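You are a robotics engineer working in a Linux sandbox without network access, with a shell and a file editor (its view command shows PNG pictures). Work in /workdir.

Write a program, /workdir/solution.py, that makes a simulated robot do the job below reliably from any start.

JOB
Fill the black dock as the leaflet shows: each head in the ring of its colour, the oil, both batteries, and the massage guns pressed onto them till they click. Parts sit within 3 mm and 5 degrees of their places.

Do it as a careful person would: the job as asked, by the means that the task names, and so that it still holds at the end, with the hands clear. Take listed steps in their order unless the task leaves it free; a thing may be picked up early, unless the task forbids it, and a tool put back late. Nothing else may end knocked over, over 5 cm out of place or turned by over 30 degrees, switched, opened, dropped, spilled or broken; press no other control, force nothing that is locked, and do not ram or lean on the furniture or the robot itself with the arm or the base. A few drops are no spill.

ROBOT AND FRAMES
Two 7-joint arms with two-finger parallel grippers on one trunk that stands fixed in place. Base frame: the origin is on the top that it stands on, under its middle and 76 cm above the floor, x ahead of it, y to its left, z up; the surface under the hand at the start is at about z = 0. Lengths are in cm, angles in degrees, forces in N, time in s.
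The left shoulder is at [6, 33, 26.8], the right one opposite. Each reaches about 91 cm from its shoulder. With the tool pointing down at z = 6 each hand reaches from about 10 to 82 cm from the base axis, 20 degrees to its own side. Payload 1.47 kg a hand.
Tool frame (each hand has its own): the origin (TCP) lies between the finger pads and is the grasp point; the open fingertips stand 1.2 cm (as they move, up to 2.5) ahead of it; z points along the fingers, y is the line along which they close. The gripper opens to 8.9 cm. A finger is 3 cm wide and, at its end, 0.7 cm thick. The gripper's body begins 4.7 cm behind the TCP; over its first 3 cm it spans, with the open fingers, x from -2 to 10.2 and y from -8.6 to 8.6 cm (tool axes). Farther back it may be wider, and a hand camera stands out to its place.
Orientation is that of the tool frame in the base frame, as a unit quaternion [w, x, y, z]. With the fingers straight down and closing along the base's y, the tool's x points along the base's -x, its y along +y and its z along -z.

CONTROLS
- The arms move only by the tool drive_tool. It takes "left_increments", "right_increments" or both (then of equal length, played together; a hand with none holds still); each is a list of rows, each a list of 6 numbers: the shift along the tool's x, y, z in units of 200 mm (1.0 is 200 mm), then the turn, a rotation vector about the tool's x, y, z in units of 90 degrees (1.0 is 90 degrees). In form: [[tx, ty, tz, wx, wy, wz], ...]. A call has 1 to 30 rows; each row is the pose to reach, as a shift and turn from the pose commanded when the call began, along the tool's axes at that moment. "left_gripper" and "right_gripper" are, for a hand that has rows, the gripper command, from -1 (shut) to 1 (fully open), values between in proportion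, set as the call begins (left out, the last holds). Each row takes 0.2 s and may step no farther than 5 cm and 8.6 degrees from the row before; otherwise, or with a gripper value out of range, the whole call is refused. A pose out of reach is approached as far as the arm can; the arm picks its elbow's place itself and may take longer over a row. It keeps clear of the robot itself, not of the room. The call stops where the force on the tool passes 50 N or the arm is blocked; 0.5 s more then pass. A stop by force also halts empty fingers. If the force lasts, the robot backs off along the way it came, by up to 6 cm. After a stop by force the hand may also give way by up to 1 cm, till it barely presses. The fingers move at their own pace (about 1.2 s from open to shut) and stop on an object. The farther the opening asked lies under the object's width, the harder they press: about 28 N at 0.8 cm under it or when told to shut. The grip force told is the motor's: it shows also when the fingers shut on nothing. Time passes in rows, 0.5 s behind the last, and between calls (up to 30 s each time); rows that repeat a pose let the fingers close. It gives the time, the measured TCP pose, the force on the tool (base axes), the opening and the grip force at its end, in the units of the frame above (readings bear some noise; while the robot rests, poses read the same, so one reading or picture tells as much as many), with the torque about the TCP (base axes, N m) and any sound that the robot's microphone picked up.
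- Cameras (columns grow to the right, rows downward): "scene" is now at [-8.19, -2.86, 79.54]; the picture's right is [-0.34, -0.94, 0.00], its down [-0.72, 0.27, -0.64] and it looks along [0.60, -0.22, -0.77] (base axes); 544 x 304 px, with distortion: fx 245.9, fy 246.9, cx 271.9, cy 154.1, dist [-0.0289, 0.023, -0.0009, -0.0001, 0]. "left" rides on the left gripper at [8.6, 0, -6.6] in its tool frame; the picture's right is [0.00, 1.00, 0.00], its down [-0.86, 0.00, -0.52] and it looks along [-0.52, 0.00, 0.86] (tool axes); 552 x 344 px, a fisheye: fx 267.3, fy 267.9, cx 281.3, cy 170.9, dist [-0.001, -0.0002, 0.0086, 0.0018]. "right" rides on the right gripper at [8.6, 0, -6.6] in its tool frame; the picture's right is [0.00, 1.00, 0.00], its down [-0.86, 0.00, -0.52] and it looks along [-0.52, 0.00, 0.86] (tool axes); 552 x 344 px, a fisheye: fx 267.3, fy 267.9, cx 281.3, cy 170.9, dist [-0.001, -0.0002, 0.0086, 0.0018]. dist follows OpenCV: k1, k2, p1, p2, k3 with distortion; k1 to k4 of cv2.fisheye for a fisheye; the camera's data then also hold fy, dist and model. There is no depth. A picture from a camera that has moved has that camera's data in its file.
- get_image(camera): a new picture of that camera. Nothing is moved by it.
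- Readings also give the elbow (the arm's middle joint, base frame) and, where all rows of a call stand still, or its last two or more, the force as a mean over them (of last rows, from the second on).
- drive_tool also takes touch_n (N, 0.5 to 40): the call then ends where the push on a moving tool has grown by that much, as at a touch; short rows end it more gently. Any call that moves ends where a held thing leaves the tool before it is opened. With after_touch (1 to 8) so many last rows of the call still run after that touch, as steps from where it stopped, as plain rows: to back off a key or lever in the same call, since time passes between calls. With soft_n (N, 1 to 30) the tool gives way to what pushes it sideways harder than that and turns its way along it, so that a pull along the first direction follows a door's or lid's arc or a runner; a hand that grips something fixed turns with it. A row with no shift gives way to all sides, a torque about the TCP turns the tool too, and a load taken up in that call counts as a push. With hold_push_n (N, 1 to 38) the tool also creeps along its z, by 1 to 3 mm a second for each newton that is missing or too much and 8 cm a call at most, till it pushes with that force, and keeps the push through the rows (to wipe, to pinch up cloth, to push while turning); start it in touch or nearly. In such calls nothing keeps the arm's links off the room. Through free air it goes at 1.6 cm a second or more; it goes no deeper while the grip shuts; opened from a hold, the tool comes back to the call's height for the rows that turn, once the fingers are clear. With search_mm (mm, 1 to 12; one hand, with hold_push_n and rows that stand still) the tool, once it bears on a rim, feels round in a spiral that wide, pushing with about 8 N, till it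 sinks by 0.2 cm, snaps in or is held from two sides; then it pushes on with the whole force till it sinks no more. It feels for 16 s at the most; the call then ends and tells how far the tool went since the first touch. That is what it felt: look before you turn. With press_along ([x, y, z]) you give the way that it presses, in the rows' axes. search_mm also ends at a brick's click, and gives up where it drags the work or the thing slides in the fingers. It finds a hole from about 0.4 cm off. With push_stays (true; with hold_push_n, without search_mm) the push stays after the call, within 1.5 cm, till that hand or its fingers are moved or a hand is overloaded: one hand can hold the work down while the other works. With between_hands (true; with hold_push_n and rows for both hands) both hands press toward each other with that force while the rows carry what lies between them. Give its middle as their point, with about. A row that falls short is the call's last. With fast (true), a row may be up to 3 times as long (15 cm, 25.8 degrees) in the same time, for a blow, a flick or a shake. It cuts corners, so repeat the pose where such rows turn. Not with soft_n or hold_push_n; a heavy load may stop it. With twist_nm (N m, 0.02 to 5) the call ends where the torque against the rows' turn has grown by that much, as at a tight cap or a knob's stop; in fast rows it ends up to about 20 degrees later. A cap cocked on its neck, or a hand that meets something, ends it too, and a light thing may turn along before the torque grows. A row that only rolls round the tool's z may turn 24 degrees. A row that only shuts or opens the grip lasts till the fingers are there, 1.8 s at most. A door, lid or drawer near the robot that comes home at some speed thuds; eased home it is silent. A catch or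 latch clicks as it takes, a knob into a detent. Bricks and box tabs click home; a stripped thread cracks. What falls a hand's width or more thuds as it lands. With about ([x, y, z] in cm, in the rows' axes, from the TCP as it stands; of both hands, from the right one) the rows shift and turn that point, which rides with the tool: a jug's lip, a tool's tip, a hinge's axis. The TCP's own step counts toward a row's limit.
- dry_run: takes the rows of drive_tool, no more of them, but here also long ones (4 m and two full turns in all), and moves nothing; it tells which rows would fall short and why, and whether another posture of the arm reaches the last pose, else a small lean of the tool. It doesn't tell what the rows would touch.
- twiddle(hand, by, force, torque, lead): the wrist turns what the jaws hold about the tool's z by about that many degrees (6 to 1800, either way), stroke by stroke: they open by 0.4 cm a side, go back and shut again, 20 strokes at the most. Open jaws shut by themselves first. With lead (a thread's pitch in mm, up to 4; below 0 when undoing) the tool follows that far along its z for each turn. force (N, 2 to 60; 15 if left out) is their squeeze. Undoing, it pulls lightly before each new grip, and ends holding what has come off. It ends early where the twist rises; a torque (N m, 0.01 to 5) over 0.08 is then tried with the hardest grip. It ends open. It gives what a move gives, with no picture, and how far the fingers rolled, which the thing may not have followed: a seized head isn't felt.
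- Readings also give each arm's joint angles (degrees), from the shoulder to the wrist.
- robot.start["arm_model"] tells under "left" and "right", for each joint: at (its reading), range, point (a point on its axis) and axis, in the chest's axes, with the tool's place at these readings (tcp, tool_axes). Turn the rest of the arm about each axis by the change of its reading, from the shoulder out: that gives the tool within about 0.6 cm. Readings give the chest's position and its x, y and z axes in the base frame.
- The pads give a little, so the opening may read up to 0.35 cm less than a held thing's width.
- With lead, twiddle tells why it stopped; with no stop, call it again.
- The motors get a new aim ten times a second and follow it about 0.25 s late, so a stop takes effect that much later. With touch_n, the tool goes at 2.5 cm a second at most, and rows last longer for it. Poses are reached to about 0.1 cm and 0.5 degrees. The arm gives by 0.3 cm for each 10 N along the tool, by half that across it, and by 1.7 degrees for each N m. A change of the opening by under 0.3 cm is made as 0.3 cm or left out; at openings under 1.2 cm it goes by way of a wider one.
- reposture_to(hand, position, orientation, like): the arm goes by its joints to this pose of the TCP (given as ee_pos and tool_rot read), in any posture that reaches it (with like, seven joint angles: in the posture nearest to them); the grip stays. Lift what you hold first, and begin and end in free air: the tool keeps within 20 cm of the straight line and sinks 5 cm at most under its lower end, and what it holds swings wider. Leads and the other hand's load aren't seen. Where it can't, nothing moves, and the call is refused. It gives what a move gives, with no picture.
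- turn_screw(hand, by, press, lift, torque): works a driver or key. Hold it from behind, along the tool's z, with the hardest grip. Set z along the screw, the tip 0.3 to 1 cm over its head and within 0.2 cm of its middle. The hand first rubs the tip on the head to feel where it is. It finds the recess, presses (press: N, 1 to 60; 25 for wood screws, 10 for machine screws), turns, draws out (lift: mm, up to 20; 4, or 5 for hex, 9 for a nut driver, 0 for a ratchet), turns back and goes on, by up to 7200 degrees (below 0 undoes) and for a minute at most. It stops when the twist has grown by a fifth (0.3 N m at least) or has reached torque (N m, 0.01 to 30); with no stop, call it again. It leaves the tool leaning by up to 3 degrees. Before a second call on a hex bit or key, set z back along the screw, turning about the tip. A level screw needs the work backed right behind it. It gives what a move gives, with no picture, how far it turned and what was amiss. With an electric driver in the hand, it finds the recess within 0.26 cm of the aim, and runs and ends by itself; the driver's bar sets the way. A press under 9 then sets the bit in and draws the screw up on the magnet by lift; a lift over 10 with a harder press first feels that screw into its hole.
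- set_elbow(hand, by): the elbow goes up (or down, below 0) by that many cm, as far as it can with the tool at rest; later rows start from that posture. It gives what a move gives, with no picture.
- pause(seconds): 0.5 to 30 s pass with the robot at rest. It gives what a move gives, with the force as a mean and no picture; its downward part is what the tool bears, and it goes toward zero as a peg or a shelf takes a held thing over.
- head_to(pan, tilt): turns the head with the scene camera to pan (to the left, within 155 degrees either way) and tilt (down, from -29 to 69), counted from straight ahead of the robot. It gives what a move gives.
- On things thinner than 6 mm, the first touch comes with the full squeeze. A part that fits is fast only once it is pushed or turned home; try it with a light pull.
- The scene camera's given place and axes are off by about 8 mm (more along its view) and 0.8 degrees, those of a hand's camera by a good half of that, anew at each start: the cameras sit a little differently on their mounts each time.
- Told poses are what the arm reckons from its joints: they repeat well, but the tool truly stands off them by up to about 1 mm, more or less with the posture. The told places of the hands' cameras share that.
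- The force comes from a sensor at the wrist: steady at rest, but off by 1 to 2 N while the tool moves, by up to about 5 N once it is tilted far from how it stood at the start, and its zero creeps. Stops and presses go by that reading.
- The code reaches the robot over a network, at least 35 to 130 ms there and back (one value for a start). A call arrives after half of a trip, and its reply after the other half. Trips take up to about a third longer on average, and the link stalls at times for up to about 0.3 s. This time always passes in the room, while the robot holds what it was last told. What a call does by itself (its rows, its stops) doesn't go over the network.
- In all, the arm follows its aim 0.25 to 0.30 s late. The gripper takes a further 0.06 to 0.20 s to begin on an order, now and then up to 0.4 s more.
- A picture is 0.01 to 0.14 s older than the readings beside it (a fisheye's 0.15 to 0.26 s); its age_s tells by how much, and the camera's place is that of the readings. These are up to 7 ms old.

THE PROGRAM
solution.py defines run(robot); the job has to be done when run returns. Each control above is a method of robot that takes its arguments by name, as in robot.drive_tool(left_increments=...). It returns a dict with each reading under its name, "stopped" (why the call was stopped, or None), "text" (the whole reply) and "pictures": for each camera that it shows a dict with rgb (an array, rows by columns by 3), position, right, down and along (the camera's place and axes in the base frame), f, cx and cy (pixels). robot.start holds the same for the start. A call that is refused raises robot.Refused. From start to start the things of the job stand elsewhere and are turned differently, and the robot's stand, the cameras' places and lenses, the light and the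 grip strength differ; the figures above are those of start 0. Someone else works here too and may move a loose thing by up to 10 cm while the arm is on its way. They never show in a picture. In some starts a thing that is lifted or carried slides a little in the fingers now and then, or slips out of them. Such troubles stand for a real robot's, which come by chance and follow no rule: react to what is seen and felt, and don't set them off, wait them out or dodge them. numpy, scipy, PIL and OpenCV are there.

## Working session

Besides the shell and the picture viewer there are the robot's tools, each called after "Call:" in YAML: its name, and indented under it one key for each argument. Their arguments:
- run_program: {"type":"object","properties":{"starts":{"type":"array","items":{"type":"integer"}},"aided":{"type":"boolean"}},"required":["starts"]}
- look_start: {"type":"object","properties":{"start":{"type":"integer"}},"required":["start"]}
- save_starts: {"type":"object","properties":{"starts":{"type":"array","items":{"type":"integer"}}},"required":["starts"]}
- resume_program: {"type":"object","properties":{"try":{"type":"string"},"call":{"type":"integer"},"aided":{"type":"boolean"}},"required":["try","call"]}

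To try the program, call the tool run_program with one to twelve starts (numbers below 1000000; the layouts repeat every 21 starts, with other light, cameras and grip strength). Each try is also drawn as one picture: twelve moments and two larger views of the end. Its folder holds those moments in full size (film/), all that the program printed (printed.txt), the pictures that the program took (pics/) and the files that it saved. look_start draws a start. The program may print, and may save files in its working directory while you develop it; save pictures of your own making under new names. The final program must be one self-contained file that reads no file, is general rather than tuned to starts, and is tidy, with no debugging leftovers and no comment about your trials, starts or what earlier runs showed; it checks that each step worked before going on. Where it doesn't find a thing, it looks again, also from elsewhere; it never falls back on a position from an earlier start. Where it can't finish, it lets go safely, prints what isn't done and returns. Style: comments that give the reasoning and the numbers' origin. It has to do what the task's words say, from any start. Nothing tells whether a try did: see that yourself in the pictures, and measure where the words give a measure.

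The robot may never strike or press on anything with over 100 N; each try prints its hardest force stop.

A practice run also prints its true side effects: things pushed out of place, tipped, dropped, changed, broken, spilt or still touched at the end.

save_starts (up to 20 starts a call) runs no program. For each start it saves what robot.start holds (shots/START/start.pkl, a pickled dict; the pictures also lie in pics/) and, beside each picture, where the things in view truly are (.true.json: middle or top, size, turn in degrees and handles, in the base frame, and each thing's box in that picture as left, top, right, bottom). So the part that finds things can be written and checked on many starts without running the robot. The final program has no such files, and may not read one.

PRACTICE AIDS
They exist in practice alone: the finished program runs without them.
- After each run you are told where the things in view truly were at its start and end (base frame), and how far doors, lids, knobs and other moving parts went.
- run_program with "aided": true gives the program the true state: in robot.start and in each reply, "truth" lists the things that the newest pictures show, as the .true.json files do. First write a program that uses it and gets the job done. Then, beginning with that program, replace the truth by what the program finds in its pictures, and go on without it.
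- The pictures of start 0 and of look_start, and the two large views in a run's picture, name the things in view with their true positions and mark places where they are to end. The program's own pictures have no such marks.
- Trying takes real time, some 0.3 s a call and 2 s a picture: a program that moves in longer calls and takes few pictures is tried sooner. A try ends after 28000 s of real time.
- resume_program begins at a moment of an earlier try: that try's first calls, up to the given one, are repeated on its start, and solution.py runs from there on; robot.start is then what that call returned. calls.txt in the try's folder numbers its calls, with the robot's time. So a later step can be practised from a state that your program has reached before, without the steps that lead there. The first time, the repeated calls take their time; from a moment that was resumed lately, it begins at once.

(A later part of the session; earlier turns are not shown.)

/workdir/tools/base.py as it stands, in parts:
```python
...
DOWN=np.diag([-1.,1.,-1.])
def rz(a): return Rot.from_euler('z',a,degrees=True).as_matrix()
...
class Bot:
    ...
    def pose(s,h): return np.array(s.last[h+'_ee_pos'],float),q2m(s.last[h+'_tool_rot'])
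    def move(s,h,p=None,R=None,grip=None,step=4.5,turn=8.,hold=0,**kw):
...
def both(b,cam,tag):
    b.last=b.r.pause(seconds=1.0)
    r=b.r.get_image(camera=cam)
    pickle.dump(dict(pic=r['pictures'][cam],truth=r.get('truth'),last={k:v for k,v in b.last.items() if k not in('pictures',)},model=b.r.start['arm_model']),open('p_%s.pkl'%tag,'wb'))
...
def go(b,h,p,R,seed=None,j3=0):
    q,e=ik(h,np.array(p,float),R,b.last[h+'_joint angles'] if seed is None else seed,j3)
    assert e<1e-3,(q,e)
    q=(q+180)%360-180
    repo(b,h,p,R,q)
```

```bash
cd /workdir; cat tools/shapes0.py tools/vis0.py tools/meas.py; cat /tmp/a.py; cat tools/lay.py tools/e1.py
```

```text
# parametrised shapes for measuring
P0={
'dock':dict(col=7.5,r1=-1.4,r2=-7.2,back=6.0,ro=1.68,ri=1.0,oo=2.11,oi=1.86,top=2.6,hx=11.78,hy=9.98),
'cushion':dict(sr=.7,sz=2.2,cr=1.15,cz=2.9,r1=1.72,z1=3.2,z2=3.9,r2=1.72,z3=4.6,z4=5.1,r3=1.6,z5=5.7,top=6.2),
'wedge':dict(sr=.7,sz=2.2,cr=1.12,cz=2.8,w1=3.1,d1=2.1,w2=3.9,d2=1.4,w3=4.2,d3=.4,top=6.4),
'bullet':dict(sr=.7,sz=2.2,cr=1.15,cz=2.8,r=1.2,zc=4.2,h=2.6),
'ball':dict(sr=.7,sz=2.2,cr=1.12,cz=2.9,r=2.1,zc=4.8,h=2.1),
'flat':dict(sr=.7,sz=2.2,cr=1.12,cz=2.9,r=1.9,z0=3.4,r0=1.5,z1=3.8,z2=5.1,top=5.2,rt=1.8),
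'fork':dict(sr=.7,sz=2.2,cr=1.12,cz=2.9,bx=1.5,bz=6.15,br=.75,pr=.62,pz=4.4,px=1.45,mz=3.5,mr=.7,mx=.8),
'oil':dict(r=1.65,z1=2.5,z2=7.4,z3=7.8,r4=1.45,z4=8.2,r5=1.0,z5=8.5,rc=1.0,top=10.0),
'battery':dict(w=3.4,d=4.0,c=.7,h=5.6,pw=2.2,pd=2.8,pc=.4,top=7.3),
'gun':dict(w=3.4,d=4.0,c=.7,w2=3.2,d2=3.8,zm=4.0,zb=8.6,r=2.5,rear=-5.0,b0=1.6,b1=2.0,n0=3.2,n1=4.2,rn1=2.15,n2=4.8,rn2=1.5,rs=.95,tip=6.4,rb=2.53,rc=1.6),
}
def build(kind,p):
    g=type('P',(),p)
    def head(c): return [lathe('black',[(0,g.sr-.15),(.2,g.sr),(g.sz,g.sr)]),lathe(c,[(g.sz,g.cr),(g.cz,g.cr)])]
    if kind=='dock':
        S=[block('dock',(-g.hx,g.hx),(-g.hy,g.hy),(0,g.top))]
        for c,x,y in (('blue',-1,g.r1),('yellow',0,g.r1),('white',1,g.r1),('orange',-1,g.r2),('green',0,g.r2),('red',1,g.r2)):
            S+=[lathe(c,[(g.top,g.ro),(g.top+.02,g.ro)],pose((x*g.col,y,0))),lathe('black',[(g.top,g.ri),(g.top+.03,g.ri)],pose((x*g.col,y,0)))]
        S+=[lathe('steel',[(g.top,g.oo),(g.top+.02,g.oo)],pose((0,g.back,0))),lathe('black',[(g.top,g.oi),(g.top+.03,g.oi)],pose((0,g.back,0)))]
        return S
    if kind=='cushion': return head('white')+[lathe('white',[(g.cz,1.3),(g.z1,g.r1),(g.z2,g.r1),(g.z2+.3,1.4)]),lathe('white',[(g.z3-.4,1.4),(g.z3,g.r2),(g.z4,g.r2),(g.z4+.3,1.4)]),lathe('white',[(g.z5-.3,1.4),(g.z5,g.r3),(g.top,g.r3)])]
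    if kind=='wedge': return head('yellow')+[loft('yellow',[(g.cz,2.1,2.1),(4.0,g.w1,g.d1),(5.3,g.w2,g.d2),(g.top,g.w3,g.d3,.15)])]
    if kind=='bullet': return head('red')+[lathe('red',egg(g.zc,g.r,g.h,-33))]
    if kind=='ball': return head('orange')+[lathe('orange',egg(g.zc,g.r,g.h,-62)+egg(g.zc,g.r,g.h,-54))]
    if kind=='flat': return head('green')+[lathe('green',[(g.cz,1.1),(g.z0,g.r0),(g.z1,g.r),(g.z2,g.r),(g.top,g.rt)])]
    if kind=='fork':
        def pill(a,ra,b,rb):
            s=lathe('blue',egg(0,1,1)).corners; return Solid('blue',np.r_[s*ra+a,s*rb+b])
        S=head('blue')+[pill([-g.mx,0,g.mz],g.mr,[g.mx,0,g.mz],g.mr)]
        for s in(-1,1): S+=[pill([s*g.mx,0,g.mz],g.mr,[s*g.px,0,g.pz],g.pr),pill([s*g.px,0,g.pz],g.pr,[s*g.bx,0,g.bz-.4],g.pr),lathe('blue',egg(g.bz-.4,g.br,g.br),pose((s*g.bx,0,0)))]
        return S
    if kind=='oil': return [lathe('purple',[(0,g.r-.1),(.1,g.r),(g.z1,g.r)]),lathe('white',[(g.z1,g.r),(g.z2,g.r)]),lathe('purple',[(g.z2,g.r),(g.z3,g.r),(g.z4,g.r4),(g.z5,g.r5)]),lathe('white',[(g.z5,g.rc),(g.top,g.rc)])]
    if kind=='battery': return [loft('teal',[(0,g.w,g.d,g.c),(g.h,g.w,g.d,g.c)]),loft('black',[(g.h,g.pw,g.pd,g.pc),(g.top-.15,g.pw,g.pd,g.pc),(g.top,g.pw-.25,g.pd-.25,g.pc)])]
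    if kind=='gun':
        B=pose((0,0,g.zb))@turn(X,90)
        return [loft('black',[(0,g.w,g.d,g.c),(g.zm,g.w2,g.d2,g.c)]),loft('black',[(g.zm,g.w2,g.d2,g.c),(g.zb-1,g.w,g.d,g.c)]),
          lathe('grey',[(g.rear,g.r-.1),(g.rear+.1,g.r),(g.b0,g.r)],B),lathe('teal',[(g.b0,g.rb),(g.b1,g.rb)],B),lathe('grey',[(g.b1,g.r),(g.n0,g.r),(g.n1,g.rn1),(g.n2,g.rn2)],B),lathe('steel',[(g.n2,g.rs),(g.tip,g.rs)],B),lathe('black',[(g.rear-.03,g.rc),(g.rear,g.rc)],B)]
def finger_reach(opening):
    return 5.5*np.sqrt(1-((opening/2-.9)/5.5)**2)-3.0
def finger_solids(opening):
    h=opening/2; tip=finger_reach(opening); S=[]
    for s in (-1,1):
        S+=[block('finger',(-1.65,1.65),(s*(h-.05),s*(h+1.45)),(tip-4.2,tip+.1)),
            Solid('finger',np.array([[x,s*y,z] for x in(-1.6,1.6) for y,z in((h-.1,tip-4.2),(h+1.5,tip-3.4),(h+4.2,tip-6.5),(h+2,tip-8),(h-1,tip-7))]))]
    return S
class Thing:
    def __init__(s,kind,solids,p): s.kind=kind; s.solids=solids; s.pose=p
class View:
    def __init__(s,pic,hand,tool,opening,mounts):
        s.rgb=pic['rgb'].astype(np.float32); s.hand=hand; s.mounts=mounts
        ax=np.array([pic['right'],pic['down'],pic['along']]).T; u,_,v=np.linalg.svd(ax)
        s.told=pose(pic['position'],u@v); s.f=np.array([pic['f'],pic['fy']]); s.c=np.array([pic['cx'],pic['cy']]); s.k=np.array(pic['dist'])
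        s.fingers=Thing('fingers',finger_solids(opening),tool)
    @property
    def camera(s): return s.told@s.mounts[s.hand]
    def project(s,P):
        d=apply(inverse(s.camera),P); r=np.hypot(d[...,0],d[...,1])+1e-9; t=np.arctan2(r,d[...,2]); t2=t*t
        td=t*(1+t2*(s.k[0]+t2*(s.k[1]+t2*(s.k[2]+t2*s.k[3]))))
        return d[...,:2]*(td/r)[...,None]*s.f+s.c
def first_hit(eye,points,things):
    rays=unit(points-eye); depth=np.full(len(rays),np.inf); who=np.full(len(rays),None,object); col=np.full(len(rays),'',object)
    for th in things:
        inv=inverse(th.pose); e=apply(inv,eye); r=rays@inv[:3,:3].T
        for so in th.solids:
            d=so.entry(e,r); k=d<depth; depth[k]=d[k]; who[k]=so; col[k]=so.colour
    return who,col
def outline(view,thing,others,step=2.5):
    eyew=view.camera[:3,3]; eye=apply(inverse(thing.pose),eyew); P=[];N=[];I=[]
    for i,so in enumerate(thing.solids):
        d=so.corners-eye; ax=unit(so.centre-eye); e1=unit(np.cross(ax,[.3,.5,.8])); e2=np.cross(ax,e1)
        flat=np.c_[d@e1,d@e2]/np.maximum(d@ax,1e-3)[:,None]
        A=so.corners[cv2.convexHull(flat.astype(np.float32),returnPoints=False)[:,0]]; B=np.roll(A,-1,0)
        n=np.cross(unit(A-eye),unit(B-eye)); ln=np.linalg.norm(n,axis=1)*view.f[0]; n=unit(n); n*=-np.sign(n@ax)[:,None]
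        end=np.cumsum(ln); at=np.arange(step/2,end[-1],max(step,end[-1]/120)); k=np.searchsorted(end,at); f=(end[k]-at)/ln[k]
        P.append(A[k]*f[:,None]+B[k]*(1-f[:,None])); N.append(n[k]); I.append(np.full(len(k),i))
    P=apply(thing.pose,np.vstack(P)); N=np.vstack(N)@thing.pose[:3,:3].T; I=np.concatenate(I)
    px=np.linalg.norm(P-eyew,axis=1,keepdims=True)/view.f[0]
    uv=view.project(P); ok=(uv>6).all(1)&(uv<np.array(view.rgb.shape[1::-1])-7).all(1)&(np.linalg.norm(uv-view.c,axis=1)<290)
    P,N,I,px=P[ok],N[ok],I[ok],px[ok]
    scene=[thing,view.fingers]+[o for o in others if o is not thing]
    who,cin=first_hit(eyew,P-N*px*.7,scene); _,cout=first_hit(eyew,P+N*px*1.5,scene)
    ok=np.array([w is thing.solids[i] for w,i in zip(who,I)],bool)&(cin!=cout)&(cout!='finger')
    return P[ok],N[ok],I[ok],cin[ok],cout[ok]
def edges(view,P,N,reach):
    uv=view.project(P); dn=(view.project(P+N*.01)-uv)/.01; sc=np.linalg.norm(dn,axis=1); dn/=sc[:,None]; tg=dn[:,::-1]*[1,-1]
    s=np.arange(-reach-1,reach+1.01,.5)
    prof=sum(cv2.remap(view.rgb,(uv[:,None]+dn[:,None]*s[:,None]+tg[:,None]*t).astype(np.float32),None,cv2.INTER_CUBIC) for t in(-1,0,1))/3
    g=np.linalg.norm(prof[:,3:]-prof[:,:-3],axis=2); ss=(s[3:]+s[:-3])/2
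    k=np.clip((g*np.exp(-.5*(ss/reach/.8)**2)).argmax(1),1,len(ss)-2); i=np.arange(len(k))
    for _ in range(2): k=np.clip(k+(g[i,k+1]>g[i,k])-(g[i,k-1]>g[i,k]).astype(int),1,len(ss)-2)
    a,b,c=g[i,k-1],g[i,k],g[i,k+1]; off=ss[k]+.5*np.clip(.5*(a-c)/np.minimum(a-2*b+c,-1e-3),-1,1)
    return off/sc,sc,b
import pickle,sys,glob
exec(open('/workdir/src/a_geometry.py').read()); exec(open('/workdir/tools/shapes0.py').read()); exec(open('/workdir/tools/vis0.py').read())
from scipy.optimize import least_squares
np.set_printoptions(precision=2,suppress=True,linewidth=200)
def q2m(q): return Rotation.from_quat([q[1],q[2],q[3],q[0]]).as_matrix()
def delta(v): return pose(v[:3],Rotation.from_rotvec(v[3:6]).as_matrix())
def loadview(f,hand,mounts):
    d=pickle.load(open(f,'rb'))
    if 'last' in d: tool=pose(d['last'][hand+'_ee_pos'],q2m(d['last'][hand+'_tool_rot'])); w=d['last'][hand+'_width']
    else: tool=pose(*d['pose']); w=8.88
    v=View(d['pic'],hand,tool,w,mounts); v.d=d; v.name=f; return v
def tpose(kind,c,yaw):
    H=dict(dock=2.8,cushion=6.2,wedge=6.4,bullet=6.8,ball=6.9,flat=5.2,fork=6.5,oil=10,battery=7.3,gun=11.1)[kind]
    return pose(c)@turn(Z,yaw)@pose((0,.7 if kind=='gun' else 0,-H/2))
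def overlay(v,things,s=4,crop=None,others=()):
    im=cv2.resize(np.clip(v.rgb[:,:,::-1]*1.4,0,255).astype(np.uint8),None,fx=s,fy=s,interpolation=cv2.INTER_CUBIC); U=[]
    for t in things:
        P=outline(v,t,list(things)+list(others),2)[0]; uv=(v.project(P)+.5)*s-.5; U.append(uv)
        for u in uv: cv2.circle(im,tuple(np.round(u).astype(int)),1,(255,0,255),-1)
    if crop:
        U=np.vstack(U); c=((U.min(0)+U.max(0))/2).astype(int) if len(U) else np.array([0,0]); im=cv2.copyMakeBorder(im,crop,crop,crop,crop,0); im=im[c[1]+crop//2:c[1]+crop//2+crop,c[0]+crop//2:c[0]+crop//2+crop]
    return im
def tile(ims,cols,out):
    h=max(i.shape[0] for i in ims); w=max(i.shape[1] for i in ims); rows=(len(ims)+cols-1)//cols
    M=np.zeros((rows*h,cols*w,3),np.uint8)
    for k,i in enumerate(ims): M[k//cols*h:k//cols*h+i.shape[0],k%cols*w:k%cols*w+i.shape[1]]=i
    cv2.imwrite(out,M)
def joint(obs,mounts,params,free_shape,free_mount,reaches,posesig=(1,1,.05,.003,.003,.1),verbose=True):
    # obs: list of (view, thing, others, toolpose or None); thing.pose is in tool frame if thing.base is set
    things=list({id(o[1]):o[1] for o in obs}.values()); p0={k:dict(v) for k,v in params.items()}
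    for t in things:
        if not hasattr(t,'prior'): t.prior=t.local.copy()
    for reach in reaches:
        M=[]
        for t in things: t.solids=build(t.kind,params[t.kind])
        for v,t,oth,base in obs:
            t.pose=base@t.local
            P,N,I,ci,co=outline(v,t,oth)
            if len(P)<5: continue
            d,sc,g=edges(v,P,N,reach); Q=P+N*d[:,None]; cam=inverse(v.camera)
            n=unit(N-unit(Q-v.camera[:3,3])*np.sum(N*unit(Q-v.camera[:3,3]),1,keepdims=True))
            M.append((v,t,base,n@cam[:3,:3].T,I,sc*np.clip(g/25,0,1)))
        keys=[(k,n) for k in free_shape for n in params[k]]
        cache={}
        def sup(x):
            x=list(x); m={}
            for h in mounts:
                m[h]=mounts[h]@delta(np.array(x[:6])*[1,1,1,.1,.1,.1]) if h in free_mount else mounts[h]
                if h in free_mount: x=x[6:]
            L={}
            for t in things: L[id(t)]=t.local@delta(np.array(x[:6])*[1,1,1,.1,.1,.1]); x=x[6:]
            pp={k:dict(v) for k,v in params.items()}
            for (k,n),a in zip(keys,x): pp[k][n]+=a
            return m,L,pp
        def res(x):
            m,L,pp=sup(x); R=[]
            for v,t,base,n,I,w in M:
                key=(t.kind,tuple(pp[t.kind].values()))
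                if key not in cache: cache[key]=build(t.kind,pp[t.kind])
                T=inverse(v.told@m[v.hand])@base@L[id(t)]; r=np.zeros(len(I)); nl=n@T[:3,:3]; o=n@T[:3,3]
                for i in np.unique(I): k=I==i; r[k]=(nl[k]@cache[key][i].corners.T).max(1)+o[k]
                R.append(r*w)
            n=sum(map(len,R))
            for t in things:
                D=inverse(t.prior)@L[id(t)]; R.append(np.r_[D[:3,3],Rotation.from_matrix(D[:3,:3]).as_rotvec()]/np.array(getattr(t,'sig',posesig))*.5)
            R.append([(pp[k][nm]-p0[k][nm])/.15*.5 for k,nm in keys])
            return np.concatenate(R),n
        x=np.zeros(6*len(free_mount)+6*len(things)+len(keys)); r0,n=res(x)
        J=np.array([(res(np.eye(len(x))[i]*.01)[0]-r0)/.01 for i in range(len(x))]).T
        for it in range(8):
            r=r0+J@x; w=np.ones(len(r)); w[:n]=1/(1+(r[:n]/max(.35,reach/6))**2)
            x=np.linalg.solve((J.T*w)@J+1e-6*np.eye(len(x)),-(J.T*w)@r0)
        m,L,pp=sup(x); mounts.update(m)
        for t in things: t.local=L[id(t)]
        for k in pp: params[k].update(pp[k])
        r=(r0+J@x)[:n]
    if verbose: print('n',n,'med',np.median(abs(r)).round(3),'<1px',(abs(r)<1).mean().round(2))
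    for t in things: t.solids=build(t.kind,params[t.kind]); t.pose=t.local
def mk(kind,p,params):
    t=Thing(kind,build(kind,params[kind]),p); t.local=p; return t
def showm(m):
    for h in m: print(h,m[h][:3,3],np.degrees(Rotation.from_matrix(m[h][:3,:3]).as_rotvec()))
exec(open('/workdir/tools/meas.py').read())
params={k:dict(v) for k,v in P0.items()}; I4=np.eye(4); D='/workdir/runs/011_start0/'
m={'left':I4.copy(),'right':I4.copy()}
VR=[loadview(D+f'p_dr{i}.pkl','right',m) for i in range(6)]; VL=[loadview(D+f'p_dl{i}.pkl','left',m) for i in range(2)]
TR=[loadview(D+f'p_tr{i}.pkl','right',m) for i in range(6)]; TL=[loadview(D+f'p_tl{i}.pkl','left',m) for i in range(7)]
d=mk('dock',tpose('dock',[51.3,-27.1,1.4],10),params)
joint([(v,d,[],I4) for v in VR+VL+TL],m,params,[],['right','left'],[12,10,8,5,3]); showm(m)
R=[mk(k,tpose(k,c,y),params) for k,c,y in (('bullet',[63.5,-47.4,3.8],87),('wedge',[62.8,-63.4,3.6],87),('cushion',[61.7,-52.3,3.5],107),('oil',[54.9,-44.4,5.4],87),('battery',[54.0,-65.4,4.05],87),('gun',[54.4,-54.9,5.95],177))]
L=[mk(k,tpose(k,c,y),params) for k,c,y in (('ball',[62,-4.9,3.85],94),('flat',[60.8,11.1,3],94),('fork',[58.8,2.9,3.65],142),('battery',[52,12.9,4.05],94),('gun',[52.7,2.4,5.95],4))]
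for t in R+L: t.sig=(1,1,.01,.003,.003,.05)
obs=[(v,t,R,I4) for v in TR for t in R]+[(v,t,L,I4) for v in TL for t in L]
joint(obs,m,params,[],[],[6,4])
H=[]; hobs={}
for t in R+[L[0],L[2]]:
    at=loadview(D+f'p_{t.kind}_at.pkl','right',m); hv=loadview(D+f'p_{t.kind}_held.pkl','right',m)
    h=mk(t.kind,inverse(at.fingers.pose)@t.local,params); h.sig=(.3,.3,.1,.02,.02,.05); H.append(h); o=[(hv,h,[],hv.fingers.pose)]
    for k in range(4):
        v=loadview(D+f'p_{t.kind}_{k}.pkl','left',m); tool=pose(v.d['last']['right_ee_pos'],q2m(v.d['last']['right_tool_rot']))
        o.append((v,h,[Thing('f',finger_solids(v.d['last']['right_width']),tool)],tool))
    hobs[t.kind]=o; joint(o,m,params,[],[],[6,4,3],verbose=False)
for k in params:
    if k=='dock': continue
    joint([o for o in obs if o[1].kind==k]+hobs.get(k,[]),m,params,[k],[],[4,3,2,2]); print(k,{a:round(float(v),2) for a,v in params[k].items()})
for t in R+L: print(t.kind,t.local[:3,3],heading(t.local[:3,0]).round(1))
ims=[]
for k,o in hobs.items():
    for i in (0,1,2):
        v,h,oth,base=o[i]; h.pose=base@h.local; ims.append(overlay(v,[h],s=(4 if i else 2.2)*(.55 if k in('gun','oil') else .8 if k=='battery' else 1),crop=310,others=oth))
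tile(ims,6,'/workdir/v/a.png')
pickle.dump((params,m),open('/workdir/v/m0.pkl','wb'))
import json,pickle,sys,numpy as np
def things(s):
    seen={}
    for c in ['scene','right','left']:
        for t in json.load(open(f'shots/{s}/pics/000_{c}.true.json'))['things']:
            seen[(t['name'],tuple(t['centre']))]=t
    return [seen[k] for k in sorted(seen)]
if __name__=='__main__':
  for s in range(21):
    T=things(s); st=pickle.load(open(f'shots/{s}/start.pkl','rb'))
    def f(t): return '%s(%.0f,%.0f%s|%d%s)'%(t['name'].replace('massage ','').replace(' head','').replace('gun parts ','').replace('gun dock leaflet','leaf').replace('gun battery','bat').replace(' bottle','').replace('gun dock','dock').replace('left ','').replace('right ',''),t['centre'][0],t['centre'][1],',z%.1f'%t['centre'][2] if t.get('tilt') else '',t['yaw'],' T%d'%t['tilt'] if t.get('tilt') else '')
    print(s,'L',st['left_ee_pos'],'R',st['right_ee_pos'],'\n   ',' '.join(f(t) for t in T if 'massage' in t['name'] or 'gun' in t['name']))
def run(robot):
    import sys,io; sys.stdout=open('log.txt','w',buffering=1)
    b=Bot(robot)
    T={}
    for t in robot.start['truth']:
        if 'massage' in t['name'] or 'gun' in t['name']:
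            n=t['name'].replace('massage ','').replace(' head','').replace('gun b','b').replace(' bottle','')
            T[n+('L' if t['centre'][1]>-25 and n in('gun','battery') else '')]=t

    b.move('left',[50,20,36],DOWN)
    go(b,'left',[50,20,36],rz(180)@DOWN,[20,0,0,100,0,80,0])
    go(b,'right',[52,-40,30],rz(180)@DOWN,[-8,5,0,100,0,80,0])
    c=np.array(T['gun dock']['centre'])+[0,0,1.4]
    for k,(d,yaw,pitch) in enumerate([(24,60,15),(20,120,25),(24,180,5),(30,200,20),(22,230,20),(26,290,35)]):
        p,R=viewpose(c,d,yaw,pitch); b.move('right',p,R); both(b,'right','dr%d'%k)
    b.move('right',[58,-50,25],rz(230)@DOWN)
    cr=np.array(T['left gun parts tray']['centre'])+[0,0,3]
    for k,(o,d,yaw,pitch) in enumerate([([0,0,0],26,250,25),([0,-6,0],23,170,20),([0,6,0],23,190,20),([0,0,0],28,180,5),([0,0,0],25,100,30),([0,0,0],26,40,35)]):
        p,R=viewpose(cr+o,d,yaw,pitch); b.move('right',p,R); both(b,'right','tr%d'%k)
    b.move('right',[58,-50,25],rz(150)@DOWN)
    cl=np.array(T['right gun parts tray']['centre'])+[0,0,3]
    for k,(o,d,yaw,pitch) in enumerate([([0,0,0],26,30,25),([0,0,0],25,100,20),([2,-4,0],23,170,20),([2,6,0],23,190,20),([0,0,0],28,180,5),([0,0,0],25,240,30),([0,-4,0],26,280,40)]):
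        p,R=viewpose(cl+o,d,yaw,pitch); b.move('left',p,R); both(b,'left','tl%d'%k)
    for k,(d,yaw,pitch) in enumerate([(30,270,45),(34,255,48)]):
        p,R=viewpose(c+[0,5,0],d,yaw,pitch); go(b,'left',p,R); both(b,'left','dl%d'%k)
    p,R=lookat([58,4,25],[58,-17,22]); go(b,'left',p,R,[14,16,0,90,62,69,83])
    def show(h,o,n,top,opening,yaw,at):
        t=T[n]; x,y,_=t['centre']; R=rz(yaw)@DOWN
        if y>-20: go(b,'left',[45,25,30],rz(180)@DOWN,[10,0,0,110,0,70,0])
        b.move(h,[x,y,22],R,grip=opening/4.45-1)
        b.move(h,[x,y,top+5],R); both(b,h,n+'_pre')
        b.move(h,[x,y,top],R,touch_n=8); both(b,h,n+'_at')
        b.move(h,grip=-1,hold=1)
        b.move(h,[x,y,22],R); both(b,h,n+'_held')
        b.move(h,at,rz(180)@DOWN)
        if y>-20: pp,RR=lookat([58,4,25],[58,-17,22]); go(b,'left',pp,RR,[14,16,0,90,62,69,83])
        both(b,o,n+'_0')
        b.move(h,at,rz(90)@DOWN); both(b,o,n+'_1')
        b.move(h,at,rz(135)@DOWN); both(b,o,n+'_2')
        b.move(h,np.array(at)+[0,2,0],rx(35)@rz(100)@DOWN); both(b,o,n+'_3')
        b.move(h,at,rz(150)@DOWN)
        if y>-20: go(b,'left',[45,25,30],rz(180)@DOWN,[10,0,0,110,0,70,0])
        b.move(h,[x,y,22],R); b.move(h,[x,y,top+3],R,hold=2); b.move(h,[x,y,top-.3],R,touch_n=4)
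        b.move(h,grip=opening/4.45-1,hold=1); b.move(h,[x,y,22],R)
    show('right','left','cushion',7.4,5.5,177,[58,-16,26])
    show('right','left','wedge',7.6,6,177,[58,-16,26])
    show('right','left','bullet',7.0,4.5,177,[58,-16,26])
    show('right','left','oil',11.3,5,177,[58,-16,28])
    show('right','left','battery',7.5,5.5,267,[58,-16,27])
    show('right','left','gun',10.2,7,267,[58,-18,29])
    show('right','left','ball',6.9,6,177,[58,-16,26])
    show('right','left','fork',8.0,6.2,142+90,[58,-16,26])
    print('end')
```

View /workdir/start0/pics/000_scene.png

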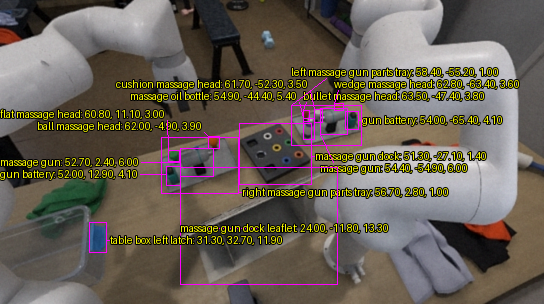

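```bash
cd /workdir; python tools/lay.py; python - <<'E'
import json
d=json.load(open('shots/2/pics/000_scene.true.json'))
print(d.keys())
for t in d['things']: print(t)
E
```

```text
0 L [50.97, 0.11, 32.71] R [37.05, -44.94, 35.5] 
    ball(62,-5|94) bullet(64,-47|87) cushion(62,-52|107) flat(61,11|94) fork(59,3|142) bat(52,13|94) bat(54,-65|87) tray(58,-55|87) gun(53,2|4) gun(54,-55|177) dock(51,-27|10) leaf(24,-12|96) oil(55,-44|87) tray(57,3|94) wedge(63,-63|87)
1 L [46.27, -0.68, 34.75] R [48.4, -45.35, 32.84] 
    ball(65,2|95) bullet(66,-43|92) cushion(66,-54|92) flat(63,18|95) fork(64,10|95) bat(54,20|95) bat(58,-62|92) tray(62,-51|92) gun(53,4|-100) gun(58,-51|-178) dock(53,-21|81) leaf(26,-15|96) oil(58,-41|92) tray(59,10|95) wedge(67,-59|92)
2 L [46.14, 3.45, 22.64] R [41.82, -43.17, 28.17] 
    ball(65,0|92) bullet(68,-45|81) cushion(65,-52|58) flat(64,16|92) fork(64,8|92) bat(55,18|92) bat(56,-61|81) tray(62,-52|81) gun(57,3,z3.0|4 T91) gun(58,-51|171) dock(59,-20|86) leaf(25,-14|88) oil(60,-41|81) tray(60,8|92) wedge(65,-60|81)
3 L [46.32, 0.06, 32.09] R [47.1, -43.08, 32.47] 
    ball(66,-2|92) bullet(66,-42|95) cushion(67,-50|95) flat(66,14|92) fork(64,5|-152) bat(57,17|92) bat(59,-62|95) tray(62,-51|95) gun(57,6|2) gun(58,-51|-175) dock(62,-22|91) leaf(29,-7|84) oil(57,-41|95) tray(61,6|92) wedge(68,-58|95)
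4 L [48.91, 2.47, 27.63] R [24.31, -68.55, 33.42] 
    ball(67,-0|90) bullet(66,-39|92) cushion(66,-50|-166) flat(67,16|90) fork(64,9|112) bat(58,18|90) bat(58,-58|92) gun(58,-48|-178) gun(58,8|0) dock(55,-18|-1) leaf(24,-12|93) oil(57,-37|92) tray(62,8|90) wedge(67,-55|92)
5 L [38.94, -4.68, 28.04] R [43.03, -41.04, 28.36] 
    ball(68,-4|93) bullet(65,-47|98) cushion(66,-55|98) flat(67,12|93) fork(66,2|-100) bat(58,14|93) bat(59,-67|98) tray(61,-56|98) gun(57,-1|85) gun(57,-56|-172) dock(59,-26|85) leaf(31,-15|77) oil(56,-46|98) tray(63,3|93) wedge(67,-63|98)
6 L [46.27, -0.8, 34.16] R [39.42, -41.56, 28.18] 
    ball(66,2|98) bullet(67,-41|89) cushion(67,-49|89) flat(64,18|98) fork(64,10|98) bat(54,19|98) bat(58,-60|89) tray(62,-49|89) gun(56,4,z3.0|-30 T92) gun(58,-49|179) dock(56,-21|90) leaf(26,-12|85) oil(58,-39|89) tray(60,9|98) wedge(66,-57|89)
7 L [43.0, 48.42, 22.61] R [37.41, -35.25, 34.02] 
    ball(67,-0|90) bullet(66,-42|98) cushion(67,-50|98) flat(67,16|90) fork(67,10|9) bat(58,18|90) bat(60,-61|98) gun(58,8|0) gun(58,-51|-172) dock(56,-19|90) oil(57,-41|98) wedge(68,-58|98)
8 L [46.25, 2.34, 29.91] R [43.53, -43.3, 25.38] 
    ball(67,-1|94) bullet(66,-44|93) cushion(66,-49|117) flat(66,15|94) fork(66,7|94) bat(57,17|94) bat(59,-63|93) tray(62,-52|93) gun(58,6|4) gun(58,-52|-177) dock(55,-22|12) leaf(24,-9|90) oil(58,-42|93) tray(62,6|94) wedge(67,-60|93)
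9 L [46.25, 3.04, 35.46] R [24.25, -68.64, 29.31] 
    ball(67,-0|90) bullet(67,-42|90) cushion(67,-50|90) flat(67,16|90) fork(64,6|-129) bat(58,-60|90) bat(58,18|90) gun(58,-50|180) gun(58,8|0) dock(60,-20|-5) leaf(28,-9|81) oil(58,-39|90) wedge(67,-58|90)
10 L [54.93, 3.29, 26.41] R [47.5, -43.0, 26.7] 
    ball(68,2|97) bullet(68,-46|84) cushion(67,-54|84) flat(66,17|97) fork(67,10|97) bat(57,-63|84) bat(57,19|97) tray(62,-53|84) gun(58,-53|174) gun(58,8|7) dock(54,-18|-3) leaf(25,-16|98) oil(59,-42|84) tray(62,9|97) wedge(66,-62|84)
11 L [46.18, 3.07, 34.53] R [46.25, -46.64, 26.51] 
    ball(66,-1|92) bullet(67,-44|88) cushion(66,-49|13) flat(66,14|92) fork(66,7|92) bat(57,17|92) bat(58,-62|88) tray(62,-52|88) gun(57,6|2) gun(58,-52|178) dock(57,-20|178) leaf(23,-14|88) oil(58,-41|88) tray(61,6|92) wedge(66,-60|88)
12 L [46.23, 0.87, 34.05] R [44.21, -45.51, 29.36] 
    ball(66,-5|88) bullet(67,-47|95) cushion(65,-52|107) flat(66,11|88) fork(66,3|88) bat(57,14|88) bat(60,-66|95) tray(63,-55|95) gun(57,4|-2) gun(59,-56|-175) dock(61,-26|83) leaf(27,-12|86) oil(58,-45|95) tray(61,3|88) wedge(68,-63|95)
13 L [38.82, -5.26, 32.49] R [38.86, -50.94, 28.62] 
    ball(61,-5|85) bullet(61,-49|91) cushion(59,-58|-35) flat(62,11|85) fork(62,3|85) bat(53,-67|91) bat(54,14|85) tray(57,-57|91) gun(52,-1,z3.0|-26 T92) gun(53,-57|-179) dock(56,-26|86) leaf(25,-16|83) oil(53,-46|91) tray(57,3|85) wedge(62,-65|91)
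14 L [46.28, 0.54, 33.74] R [43.38, -40.15, 32.44] 
    ball(64,-1|90) bullet(67,-42|90) cushion(66,-47|-123) flat(64,15|90) fork(64,7|90) bat(56,17|90) bat(58,-60|90) tray(62,-50|90) gun(58,-50|180) gun(58,1,z2.6|61 T85) dock(57,-21|86) leaf(23,-8|96) oil(58,-39|90) tray(60,7|90) wedge(67,-58|90)
15 L [54.11, 5.75, 27.49] R [23.93, -68.73, 31.13] 
    ball(66,1|86) bullet(66,-42|93) cushion(65,-48|176) flat(66,17|86) fork(64,10|141) bat(58,-61|93) bat(58,20|86) gun(57,9|-4) gun(57,-50|-177) dock(55,-20|93) oil(57,-40|93) tray(61,9|86) wedge(67,-58|93)
16 L [38.91, 4.61, 32.41] R [45.85, -47.41, 26.05] 
    ball(65,2|87) bullet(66,-44|93) cushion(65,-50|-81) flat(66,18|87) fork(66,10|87) bat(57,21|87) bat(58,-63|93) tray(61,-53|93) gun(57,6,z3.0|-20 T92) gun(57,-53|-177) dock(62,-20|95) leaf(26,-7|88) oil(57,-42|93) wedge(66,-60|93)
17 L [51.88, 2.0, 29.42] R [38.01, -51.19, 35.58] 
    ball(67,-4|91) bullet(66,-50|88) cushion(66,-58|88) flat(66,12|91) fork(67,4|91) bat(57,-68|88) bat(58,14|91) gun(57,-57|178) gun(58,3|1) dock(59,-26|95) leaf(28,-16|96) oil(58,-47|88) tray(62,4|91) wedge(66,-66|88)
18 L [39.09, 2.81, 32.4] R [45.8, -44.87, 26.83] 
    ball(66,-1|92) bullet(66,-41|83) cushion(64,-51|-27) flat(66,15|92) fork(66,7|92) bat(55,-58|83) bat(57,17|92) tray(61,-49|83) gun(55,-44|-96) gun(57,7|2) dock(58,-20|-5) leaf(26,-15|100) oil(58,-38|83) tray(61,7|92) wedge(64,-57|83)
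19 L [46.11, -4.07, 22.58] R [21.61, -69.85, 34.01] 
    ball(66,-6|88) bullet(66,-46|93) cushion(67,-54|93) flat(66,10|88) fork(64,1|-166) bat(58,13|88) bat(59,-64|93) gun(57,2|-2) gun(58,-54|-177) dock(58,-26|89) leaf(23,-18|88) oil(58,-44|93) tray(61,2|88) wedge(67,-62|93)
20 L [46.23, -1.71, 30.96] R [29.42, -78.96, 33.15] 
    ball(67,1|90) bullet(67,-42|89) cushion(67,-50|89) flat(67,17|90) fork(67,9|90) bat(58,-60|89) bat(58,19|90) gun(58,9|0) gun(58,-50|179) dock(60,-21|-81) leaf(23,-9|85) oil(58,-39|89) tray(62,9|90) wedge(67,-58|89)
dict_keys(['time_s', 'things'])
{'name': 'massage gun dock', 'centre': [59.1, -20.3, 1.4], 'size': [23.6, 20.0, 2.8], 'yaw': 86.0, 'tilt': 0, 'foot_top_z': [0.0, 2.9], 'box': [239, 135, 291, 174]}
{'name': 'ball massage head', 'centre': [64.7, 0.2, 3.9], 'size': [4.2, 4.2, 6.9], 'yaw': 92.0, 'tilt': 0, 'foot_top_z': [0.4, 7.3], 'box': [218, 148, 224, 154]}
{'name': 'flat massage head', 'centre': [64.2, 16.2, 3.0], 'size': [3.8, 3.8, 5.2], 'yaw': 92.0, 'tilt': 0, 'foot_top_z': [0.4, 5.6], 'box': [187, 154, 195, 163]}
{'name': 'bullet massage head', 'centre': [67.7, -44.6, 3.8], 'size': [2.4, 2.4, 6.8], 'yaw': 81.0, 'tilt': 0, 'foot_top_z': [0.4, 7.2], 'box': [299, 125, 303, 132]}
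{'name': 'fork massage head', 'centre': [64.5, 8.2, 3.6], 'size': [4.5, 2.2, 6.5], 'yaw': 92.0, 'tilt': 0, 'foot_top_z': [0.4, 6.9]}
{'name': 'wedge massage head', 'centre': [65.1, -60.4, 3.6], 'size': [4.2, 2.2, 6.4], 'yaw': 81.0, 'tilt': 0, 'foot_top_z': [0.4, 6.8], 'box': [324, 122, 332, 127]}
{'name': 'cushion massage head', 'centre': [64.7, -51.5, 3.5], 'size': [3.5, 3.5, 6.2], 'yaw': 58.0, 'tilt': 0, 'foot_top_z': [0.4, 6.6]}
{'name': 'massage oil bottle', 'centre': [59.5, -40.6, 5.4], 'size': [3.4, 3.3, 10.0], 'yaw': 81.0, 'tilt': 0, 'foot_top_z': [0.4, 10.4], 'box': [296, 131, 304, 147]}
{'name': 'gun battery', 'centre': [56.1, -61.3, 4.1], 'size': [3.4, 4.0, 7.3], 'yaw': 81.0, 'tilt': 0, 'foot_top_z': [0.4, 7.7], 'box': [332, 130, 341, 144]}
{'name': 'gun battery', 'centre': [55.4, 18.3, 4.1], 'size': [3.4, 4.0, 7.3], 'yaw': 92.0, 'tilt': 0, 'foot_top_z': [0.4, 7.7], 'box': [183, 166, 194, 182]}
{'name': 'massage gun', 'centre': [57.8, -51.0, 6.0], 'size': [5.0, 11.4, 11.1], 'yaw': 171.0, 'tilt': 0, 'foot_top_z': [0.4, 11.5], 'box': [309, 126, 332, 145]}
{'name': 'massage gun', 'centre': [56.8, 2.7, 3.0], 'size': [5.0, 11.4, 11.1], 'yaw': 4.0, 'tilt': 91, 'foot_top_z': [0.3, 5.6], 'box': [207, 153, 232, 176]}
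{'name': 'right massage gun parts tray', 'centre': [59.8, 8.0, 1.0], 'size': [27.5, 18.0, 2.0], 'yaw': 92.0, 'tilt': 0, 'foot_top_z': [0.0, 2.0], 'box': [180, 146, 240, 188]}
{'name': 'massage gun dock leaflet', 'centre': [25.2, -14.5, 13.3], 'size': [42.0, 19.3, 26.5], 'yaw': 88.0, 'tilt': 0, 'foot_top_z': [0.0, 26.5], 'box': [210, 182, 330, 253]}
{'name': 'left massage gun parts tray', 'centre': [61.8, -51.7, 1.0], 'size': [27.5, 18.0, 2.0], 'yaw': 81.0, 'tilt': 0, 'foot_top_z': [0.0, 2.0], 'box': [289, 124, 344, 152]}
{'name': 'table box left latch', 'centre': [36.3, 37.7, 11.9], 'handles': [[36.3, 37.8, 11.1]], 'moves': 'turns', 'axis': [1.0, 0.02, 0.0], 'pivot': [36.3, 38.4, 13.8], 'now': 148.0, 'shut_open': [0.0, 150.0], 'box': [119, 203, 133, 226]}
```

```bash
cd /workdir; cat tools/pk.py; python tools/pk.py v/a.png 1.3 2 0 runs/011_start0/p_dr2.pkl runs/011_start0/p_tr3.pkl runs/011_start0/p_tl4.pkl runs/011_start0/p_battery_held.pkl runs/011_start0/p_gun_held.pkl runs/011_start0/p_cushion_held.pkl
```

```text
import sys,pickle,cv2,numpy as np
# pk.py out scale cols flip pkls...
out=sys.argv[1]; s=float(sys.argv[2]); cols=int(sys.argv[3]); flip=int(sys.argv[4]); ims=[]
for f in sys.argv[5:]:
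    crop=None
    if ':' in f:
        f,c=f.split(':'); crop=list(map(int,c.split(',')))
    im=pickle.load(open(f,'rb'))['pic']['rgb'][:,:,::-1]
    if crop: im=im[crop[1]:crop[3],crop[0]:crop[2]]
    if flip: im=im[::-1,::-1]
    ims.append(cv2.resize(im,None,fx=s,fy=s,interpolation=cv2.INTER_CUBIC if s>1 else cv2.INTER_AREA))
h=max(i.shape[0] for i in ims); w=max(i.shape[1] for i in ims)
rows=(len(ims)+cols-1)//cols
M=np.zeros((rows*h,cols*w,3),np.uint8)
for k,i in enumerate(ims): M[k//cols*h:k//cols*h+i.shape[0],k%cols*w:k%cols*w+i.shape[1]]=i
cv2.imwrite(out,M)
```

View /workdir/v/a.png

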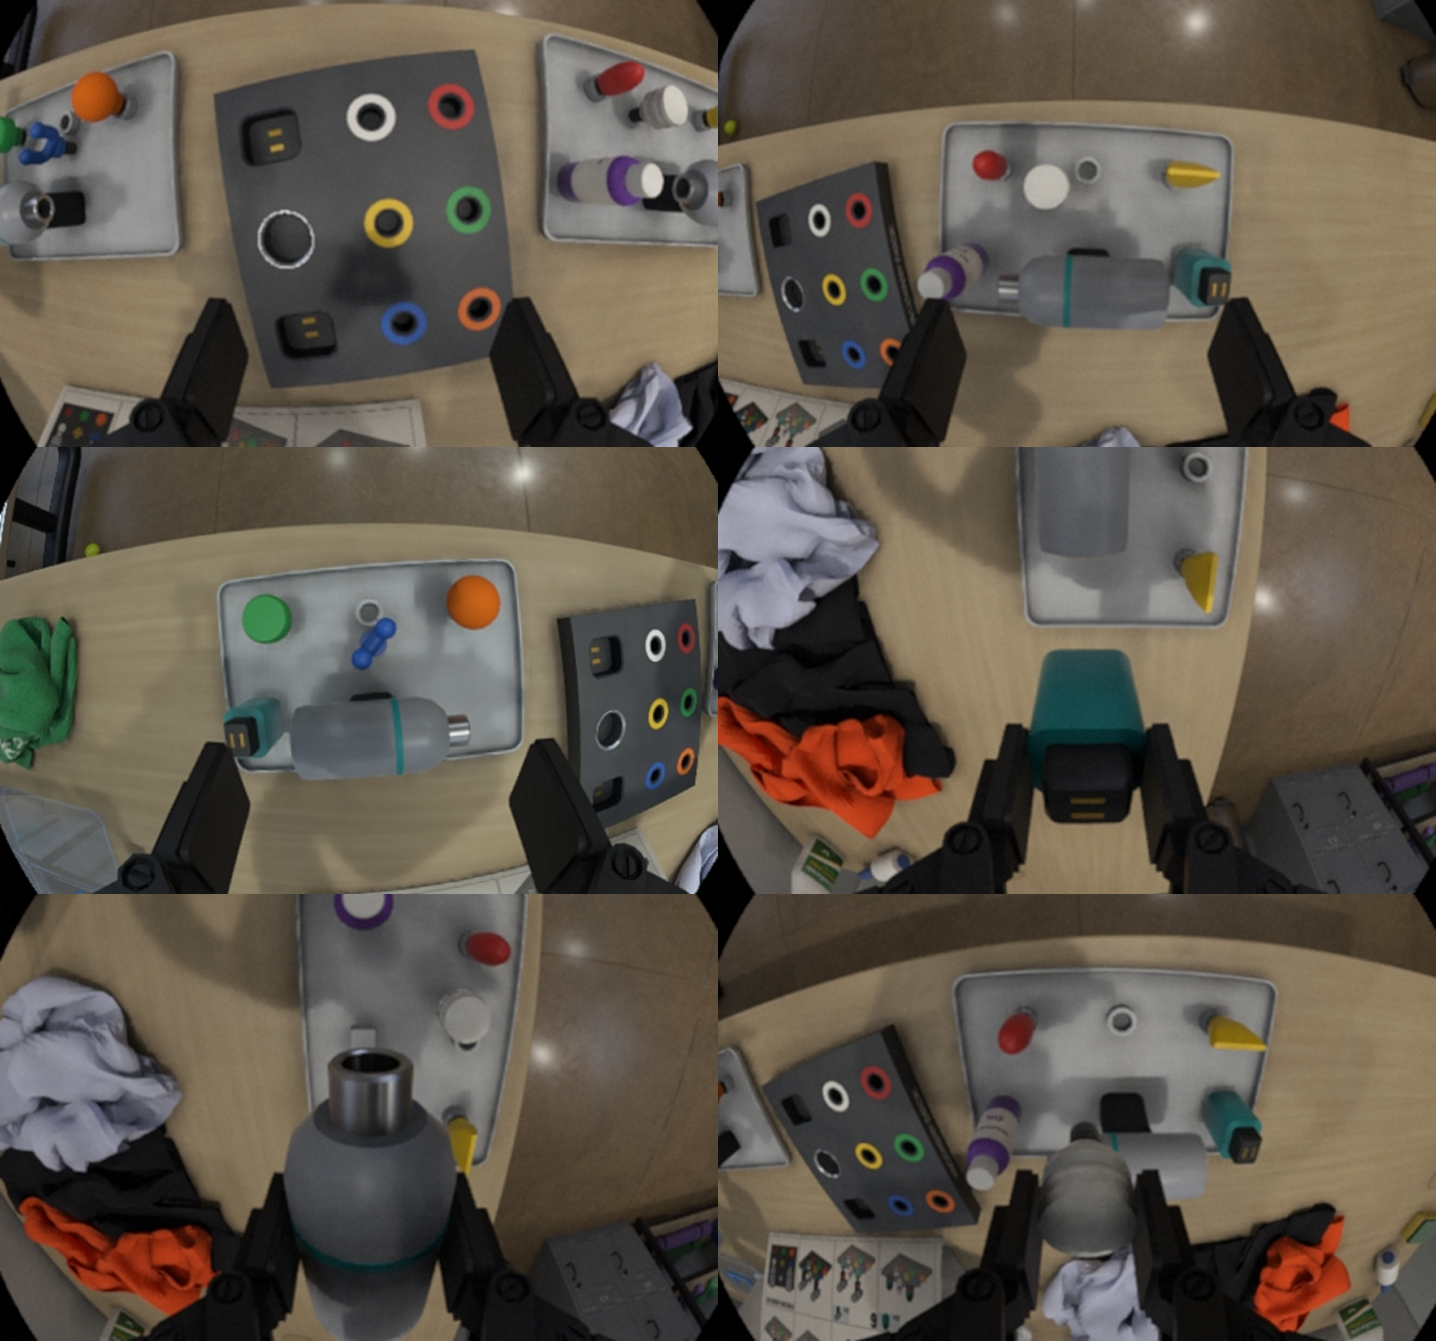

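```bash
cd /workdir; cat > tools/e2.py <<'E'
def run(robot):
    import sys,io; sys.stdout=open('log.txt','w',buffering=1)
    b=Bot(robot)
    def truth(r):
        T={}
        for t in r['truth']:
            if 'massage' in t['name'] or 'gun' in t['name']:
                n=t['name'].replace('massage ','').replace(' head','').replace('gun b','b').replace(' bottle','')
                T[n+('L' if t['centre'][1]>-12 and n in('gun','battery') else '')]=t
        return T
    T=truth(robot.start)
    b.move('left',[45,30,36],DOWN)
    go(b,'left',[45,30,36],rz(180)@DOWN,[20,0,0,100,0,80,0])
    go(b,'right',[52,-40,30],rz(180)@DOWN,[-8,5,0,100,0,80,0])
    h='right'
    dk=T['gun dock']; dc=np.array(dk['centre']); dy=dk['yaw']
    def place(x,y): return (dc+rz(dy)@[x,y,0])[:2]
    def tell(tag):
        both(b,h,tag); r=robot.get_image(camera='scene')
        for t in r['truth']:
            if np.hypot(*(np.array(t['centre'])-dc)[:2])<14: print('   T',t)
    def fit(n,top,opening,gy,xy,py,off=(0,0),push=10):
        t=T[n]; x,y,_=t['centre']; R=rz(gy)@DOWN
        if n.startswith('gun'): x,y=np.array([x,y])+(rz(t['yaw'])@[0,.5,0])[:2]
        print('=====',n)
        b.move(h,[x,y,26],R,grip=opening/4.45-1)
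        b.move(h,[x,y,top+3],R,hold=1)
        b.move(h,[x,y,top],R,touch_n=8)
        b.move(h,grip=-1,hold=1)
        b.move(h,[x,y,26],R)
        R=rz(py)@DOWN; X,Y=place(*xy)+off
        b.move(h,[X,Y,26],R)
        z0=top+(2.2+1 if not n.startswith('gun') else 9)
        b.move(h,[X,Y,z0],R,hold=2); both(b,h,n+'_over')
        print(b.last['text'][:600])
        for k in range(3):
            b.move(h,[X,Y,z0-5.5],R,touch_n=4); print(b.last['text'][:400])
            if b.last['stopped']: break
        for f in push:
            b.move(h,hold=5,hold_push_n=f); print(b.last['text'][:500])
        both(b,h,n+'_in')
        b.move(h,grip=opening/4.45-1,hold=1); p,_=b.pose(h); b.move(h,[p[0],p[1],26],R)
        tell(n+'_done')
    fit('cushion',7.4,5.5,177,(7.5,-1.4),190,push=[5,15])
    fit('wedge',7.6,6,177,(0,-1.4),100,push=[5,15])
    fit('bullet',7.0,4.5,177,(7.5,-7.2),100,off=(.25,0),push=[5,15])
    fit('oil',10.5,5,177,(0,6),190,push=[5,15])
    fit('battery',7.5,5.5,267,(7.5,6),190,push=[5,15,25])
    fit('gun',10.2,7,267,(7.5,6),100,push=[5,10,15,20,25,30,36])
    print('end')
E
cat tools/base.py tools/e2.py > solution.py
```

```text
(no output)
```

Call:
run_program:
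  starts: [0]
  aided: true

```text
start 0: the program ran to its end; ended at 203 s after 123 calls; force stops 0; side effects: none; picture: runs/012_start0/film.png
truly, at the start (base frame, cm): massage gun dock middle [51.3, -27.1, 1.4], turned 10.0 degrees; ball massage head middle [62.0, -4.9, 3.9], turned 94.0 degrees; flat massage head middle [60.8, 11.1, 3.0], turned 94.0 degrees; bullet massage head middle [63.5, -47.4, 3.8], turned 87.0 degrees; fork massage head middle [58.8, 2.9, 3.6], turned 142.0 degrees; wedge massage head middle [62.8, -63.4, 3.6], turned 87.0 degrees; cushion massage head middle [61.7, -52.3, 3.5], turned 107.0 degrees; massage oil bottle middle [54.9, -44.4, 5.4], turned 87.0 degrees; gun battery middle [54.0, -65.4, 4.1], turned 87.0 degrees; gun battery middle [52.0, 12.9, 4.1], turned 94.0 degrees; massage gun middle [54.4, -54.9, 6.0], turned 177.0 degrees; massage gun middle [52.7, 2.4, 6.0], turned 4.0 degrees; right massage gun parts tray middle [56.7, 2.8, 1.0], turned 94.0 degrees; massage gun dock leaflet middle [24.0, -11.8, 13.3], turned 96.0 degrees; left massage gun parts tray middle [58.4, -55.2, 1.0], turned 87.0 degrees; table box left latch middle [31.3, 32.7, 11.9], turned to 148.0 degrees (shut 0.0, open 150.0)
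truly, at the end (base frame, cm): massage gun dock middle [51.5, -27.1, 1.4], turned 10.0 degrees; ball massage head middle [62.0, -4.9, 3.9], turned 94.0 degrees; flat massage head middle [60.8, 11.1, 3.0], turned 94.0 degrees; bullet massage head middle [60.1, -32.9, 4.2], turned 8.0 degrees; fork massage head middle [58.8, 2.9, 3.6], turned 142.0 degrees; wedge massage head middle [51.8, -28.4, 4.0], turned 10.0 degrees; cushion massage head middle [59.1, -27.1, 3.9], turned 120.0 degrees; massage oil bottle middle [50.4, -21.2, 5.8], turned 100.0 degrees; gun battery middle [57.8, -19.9, 4.5], turned 10.0 degrees; gun battery middle [52.0, 12.9, 4.1], turned 94.0 degrees; massage gun middle [57.8, -20.3, 11.9], turned 10.0 degrees; massage gun middle [52.7, 2.4, 6.0], turned 4.0 degrees; table box left latch middle [31.3, 32.7, 11.9], turned to 148.0 degrees (shut 0.0, open 150.0); right massage gun parts tray middle [56.7, 2.8, 1.0], turned 94.0 degrees; massage gun dock leaflet middle [24.0, -11.8, 13.3], turned 96.0 degrees; storage box middle [31.0, 50.0, 8.0], turned 91.0 degrees
truly, parts that move: table box left latch turns from 0 (shut) to 150 (open) degrees: 148 at the start, 148 to 148 on the way, 148 at the end
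```

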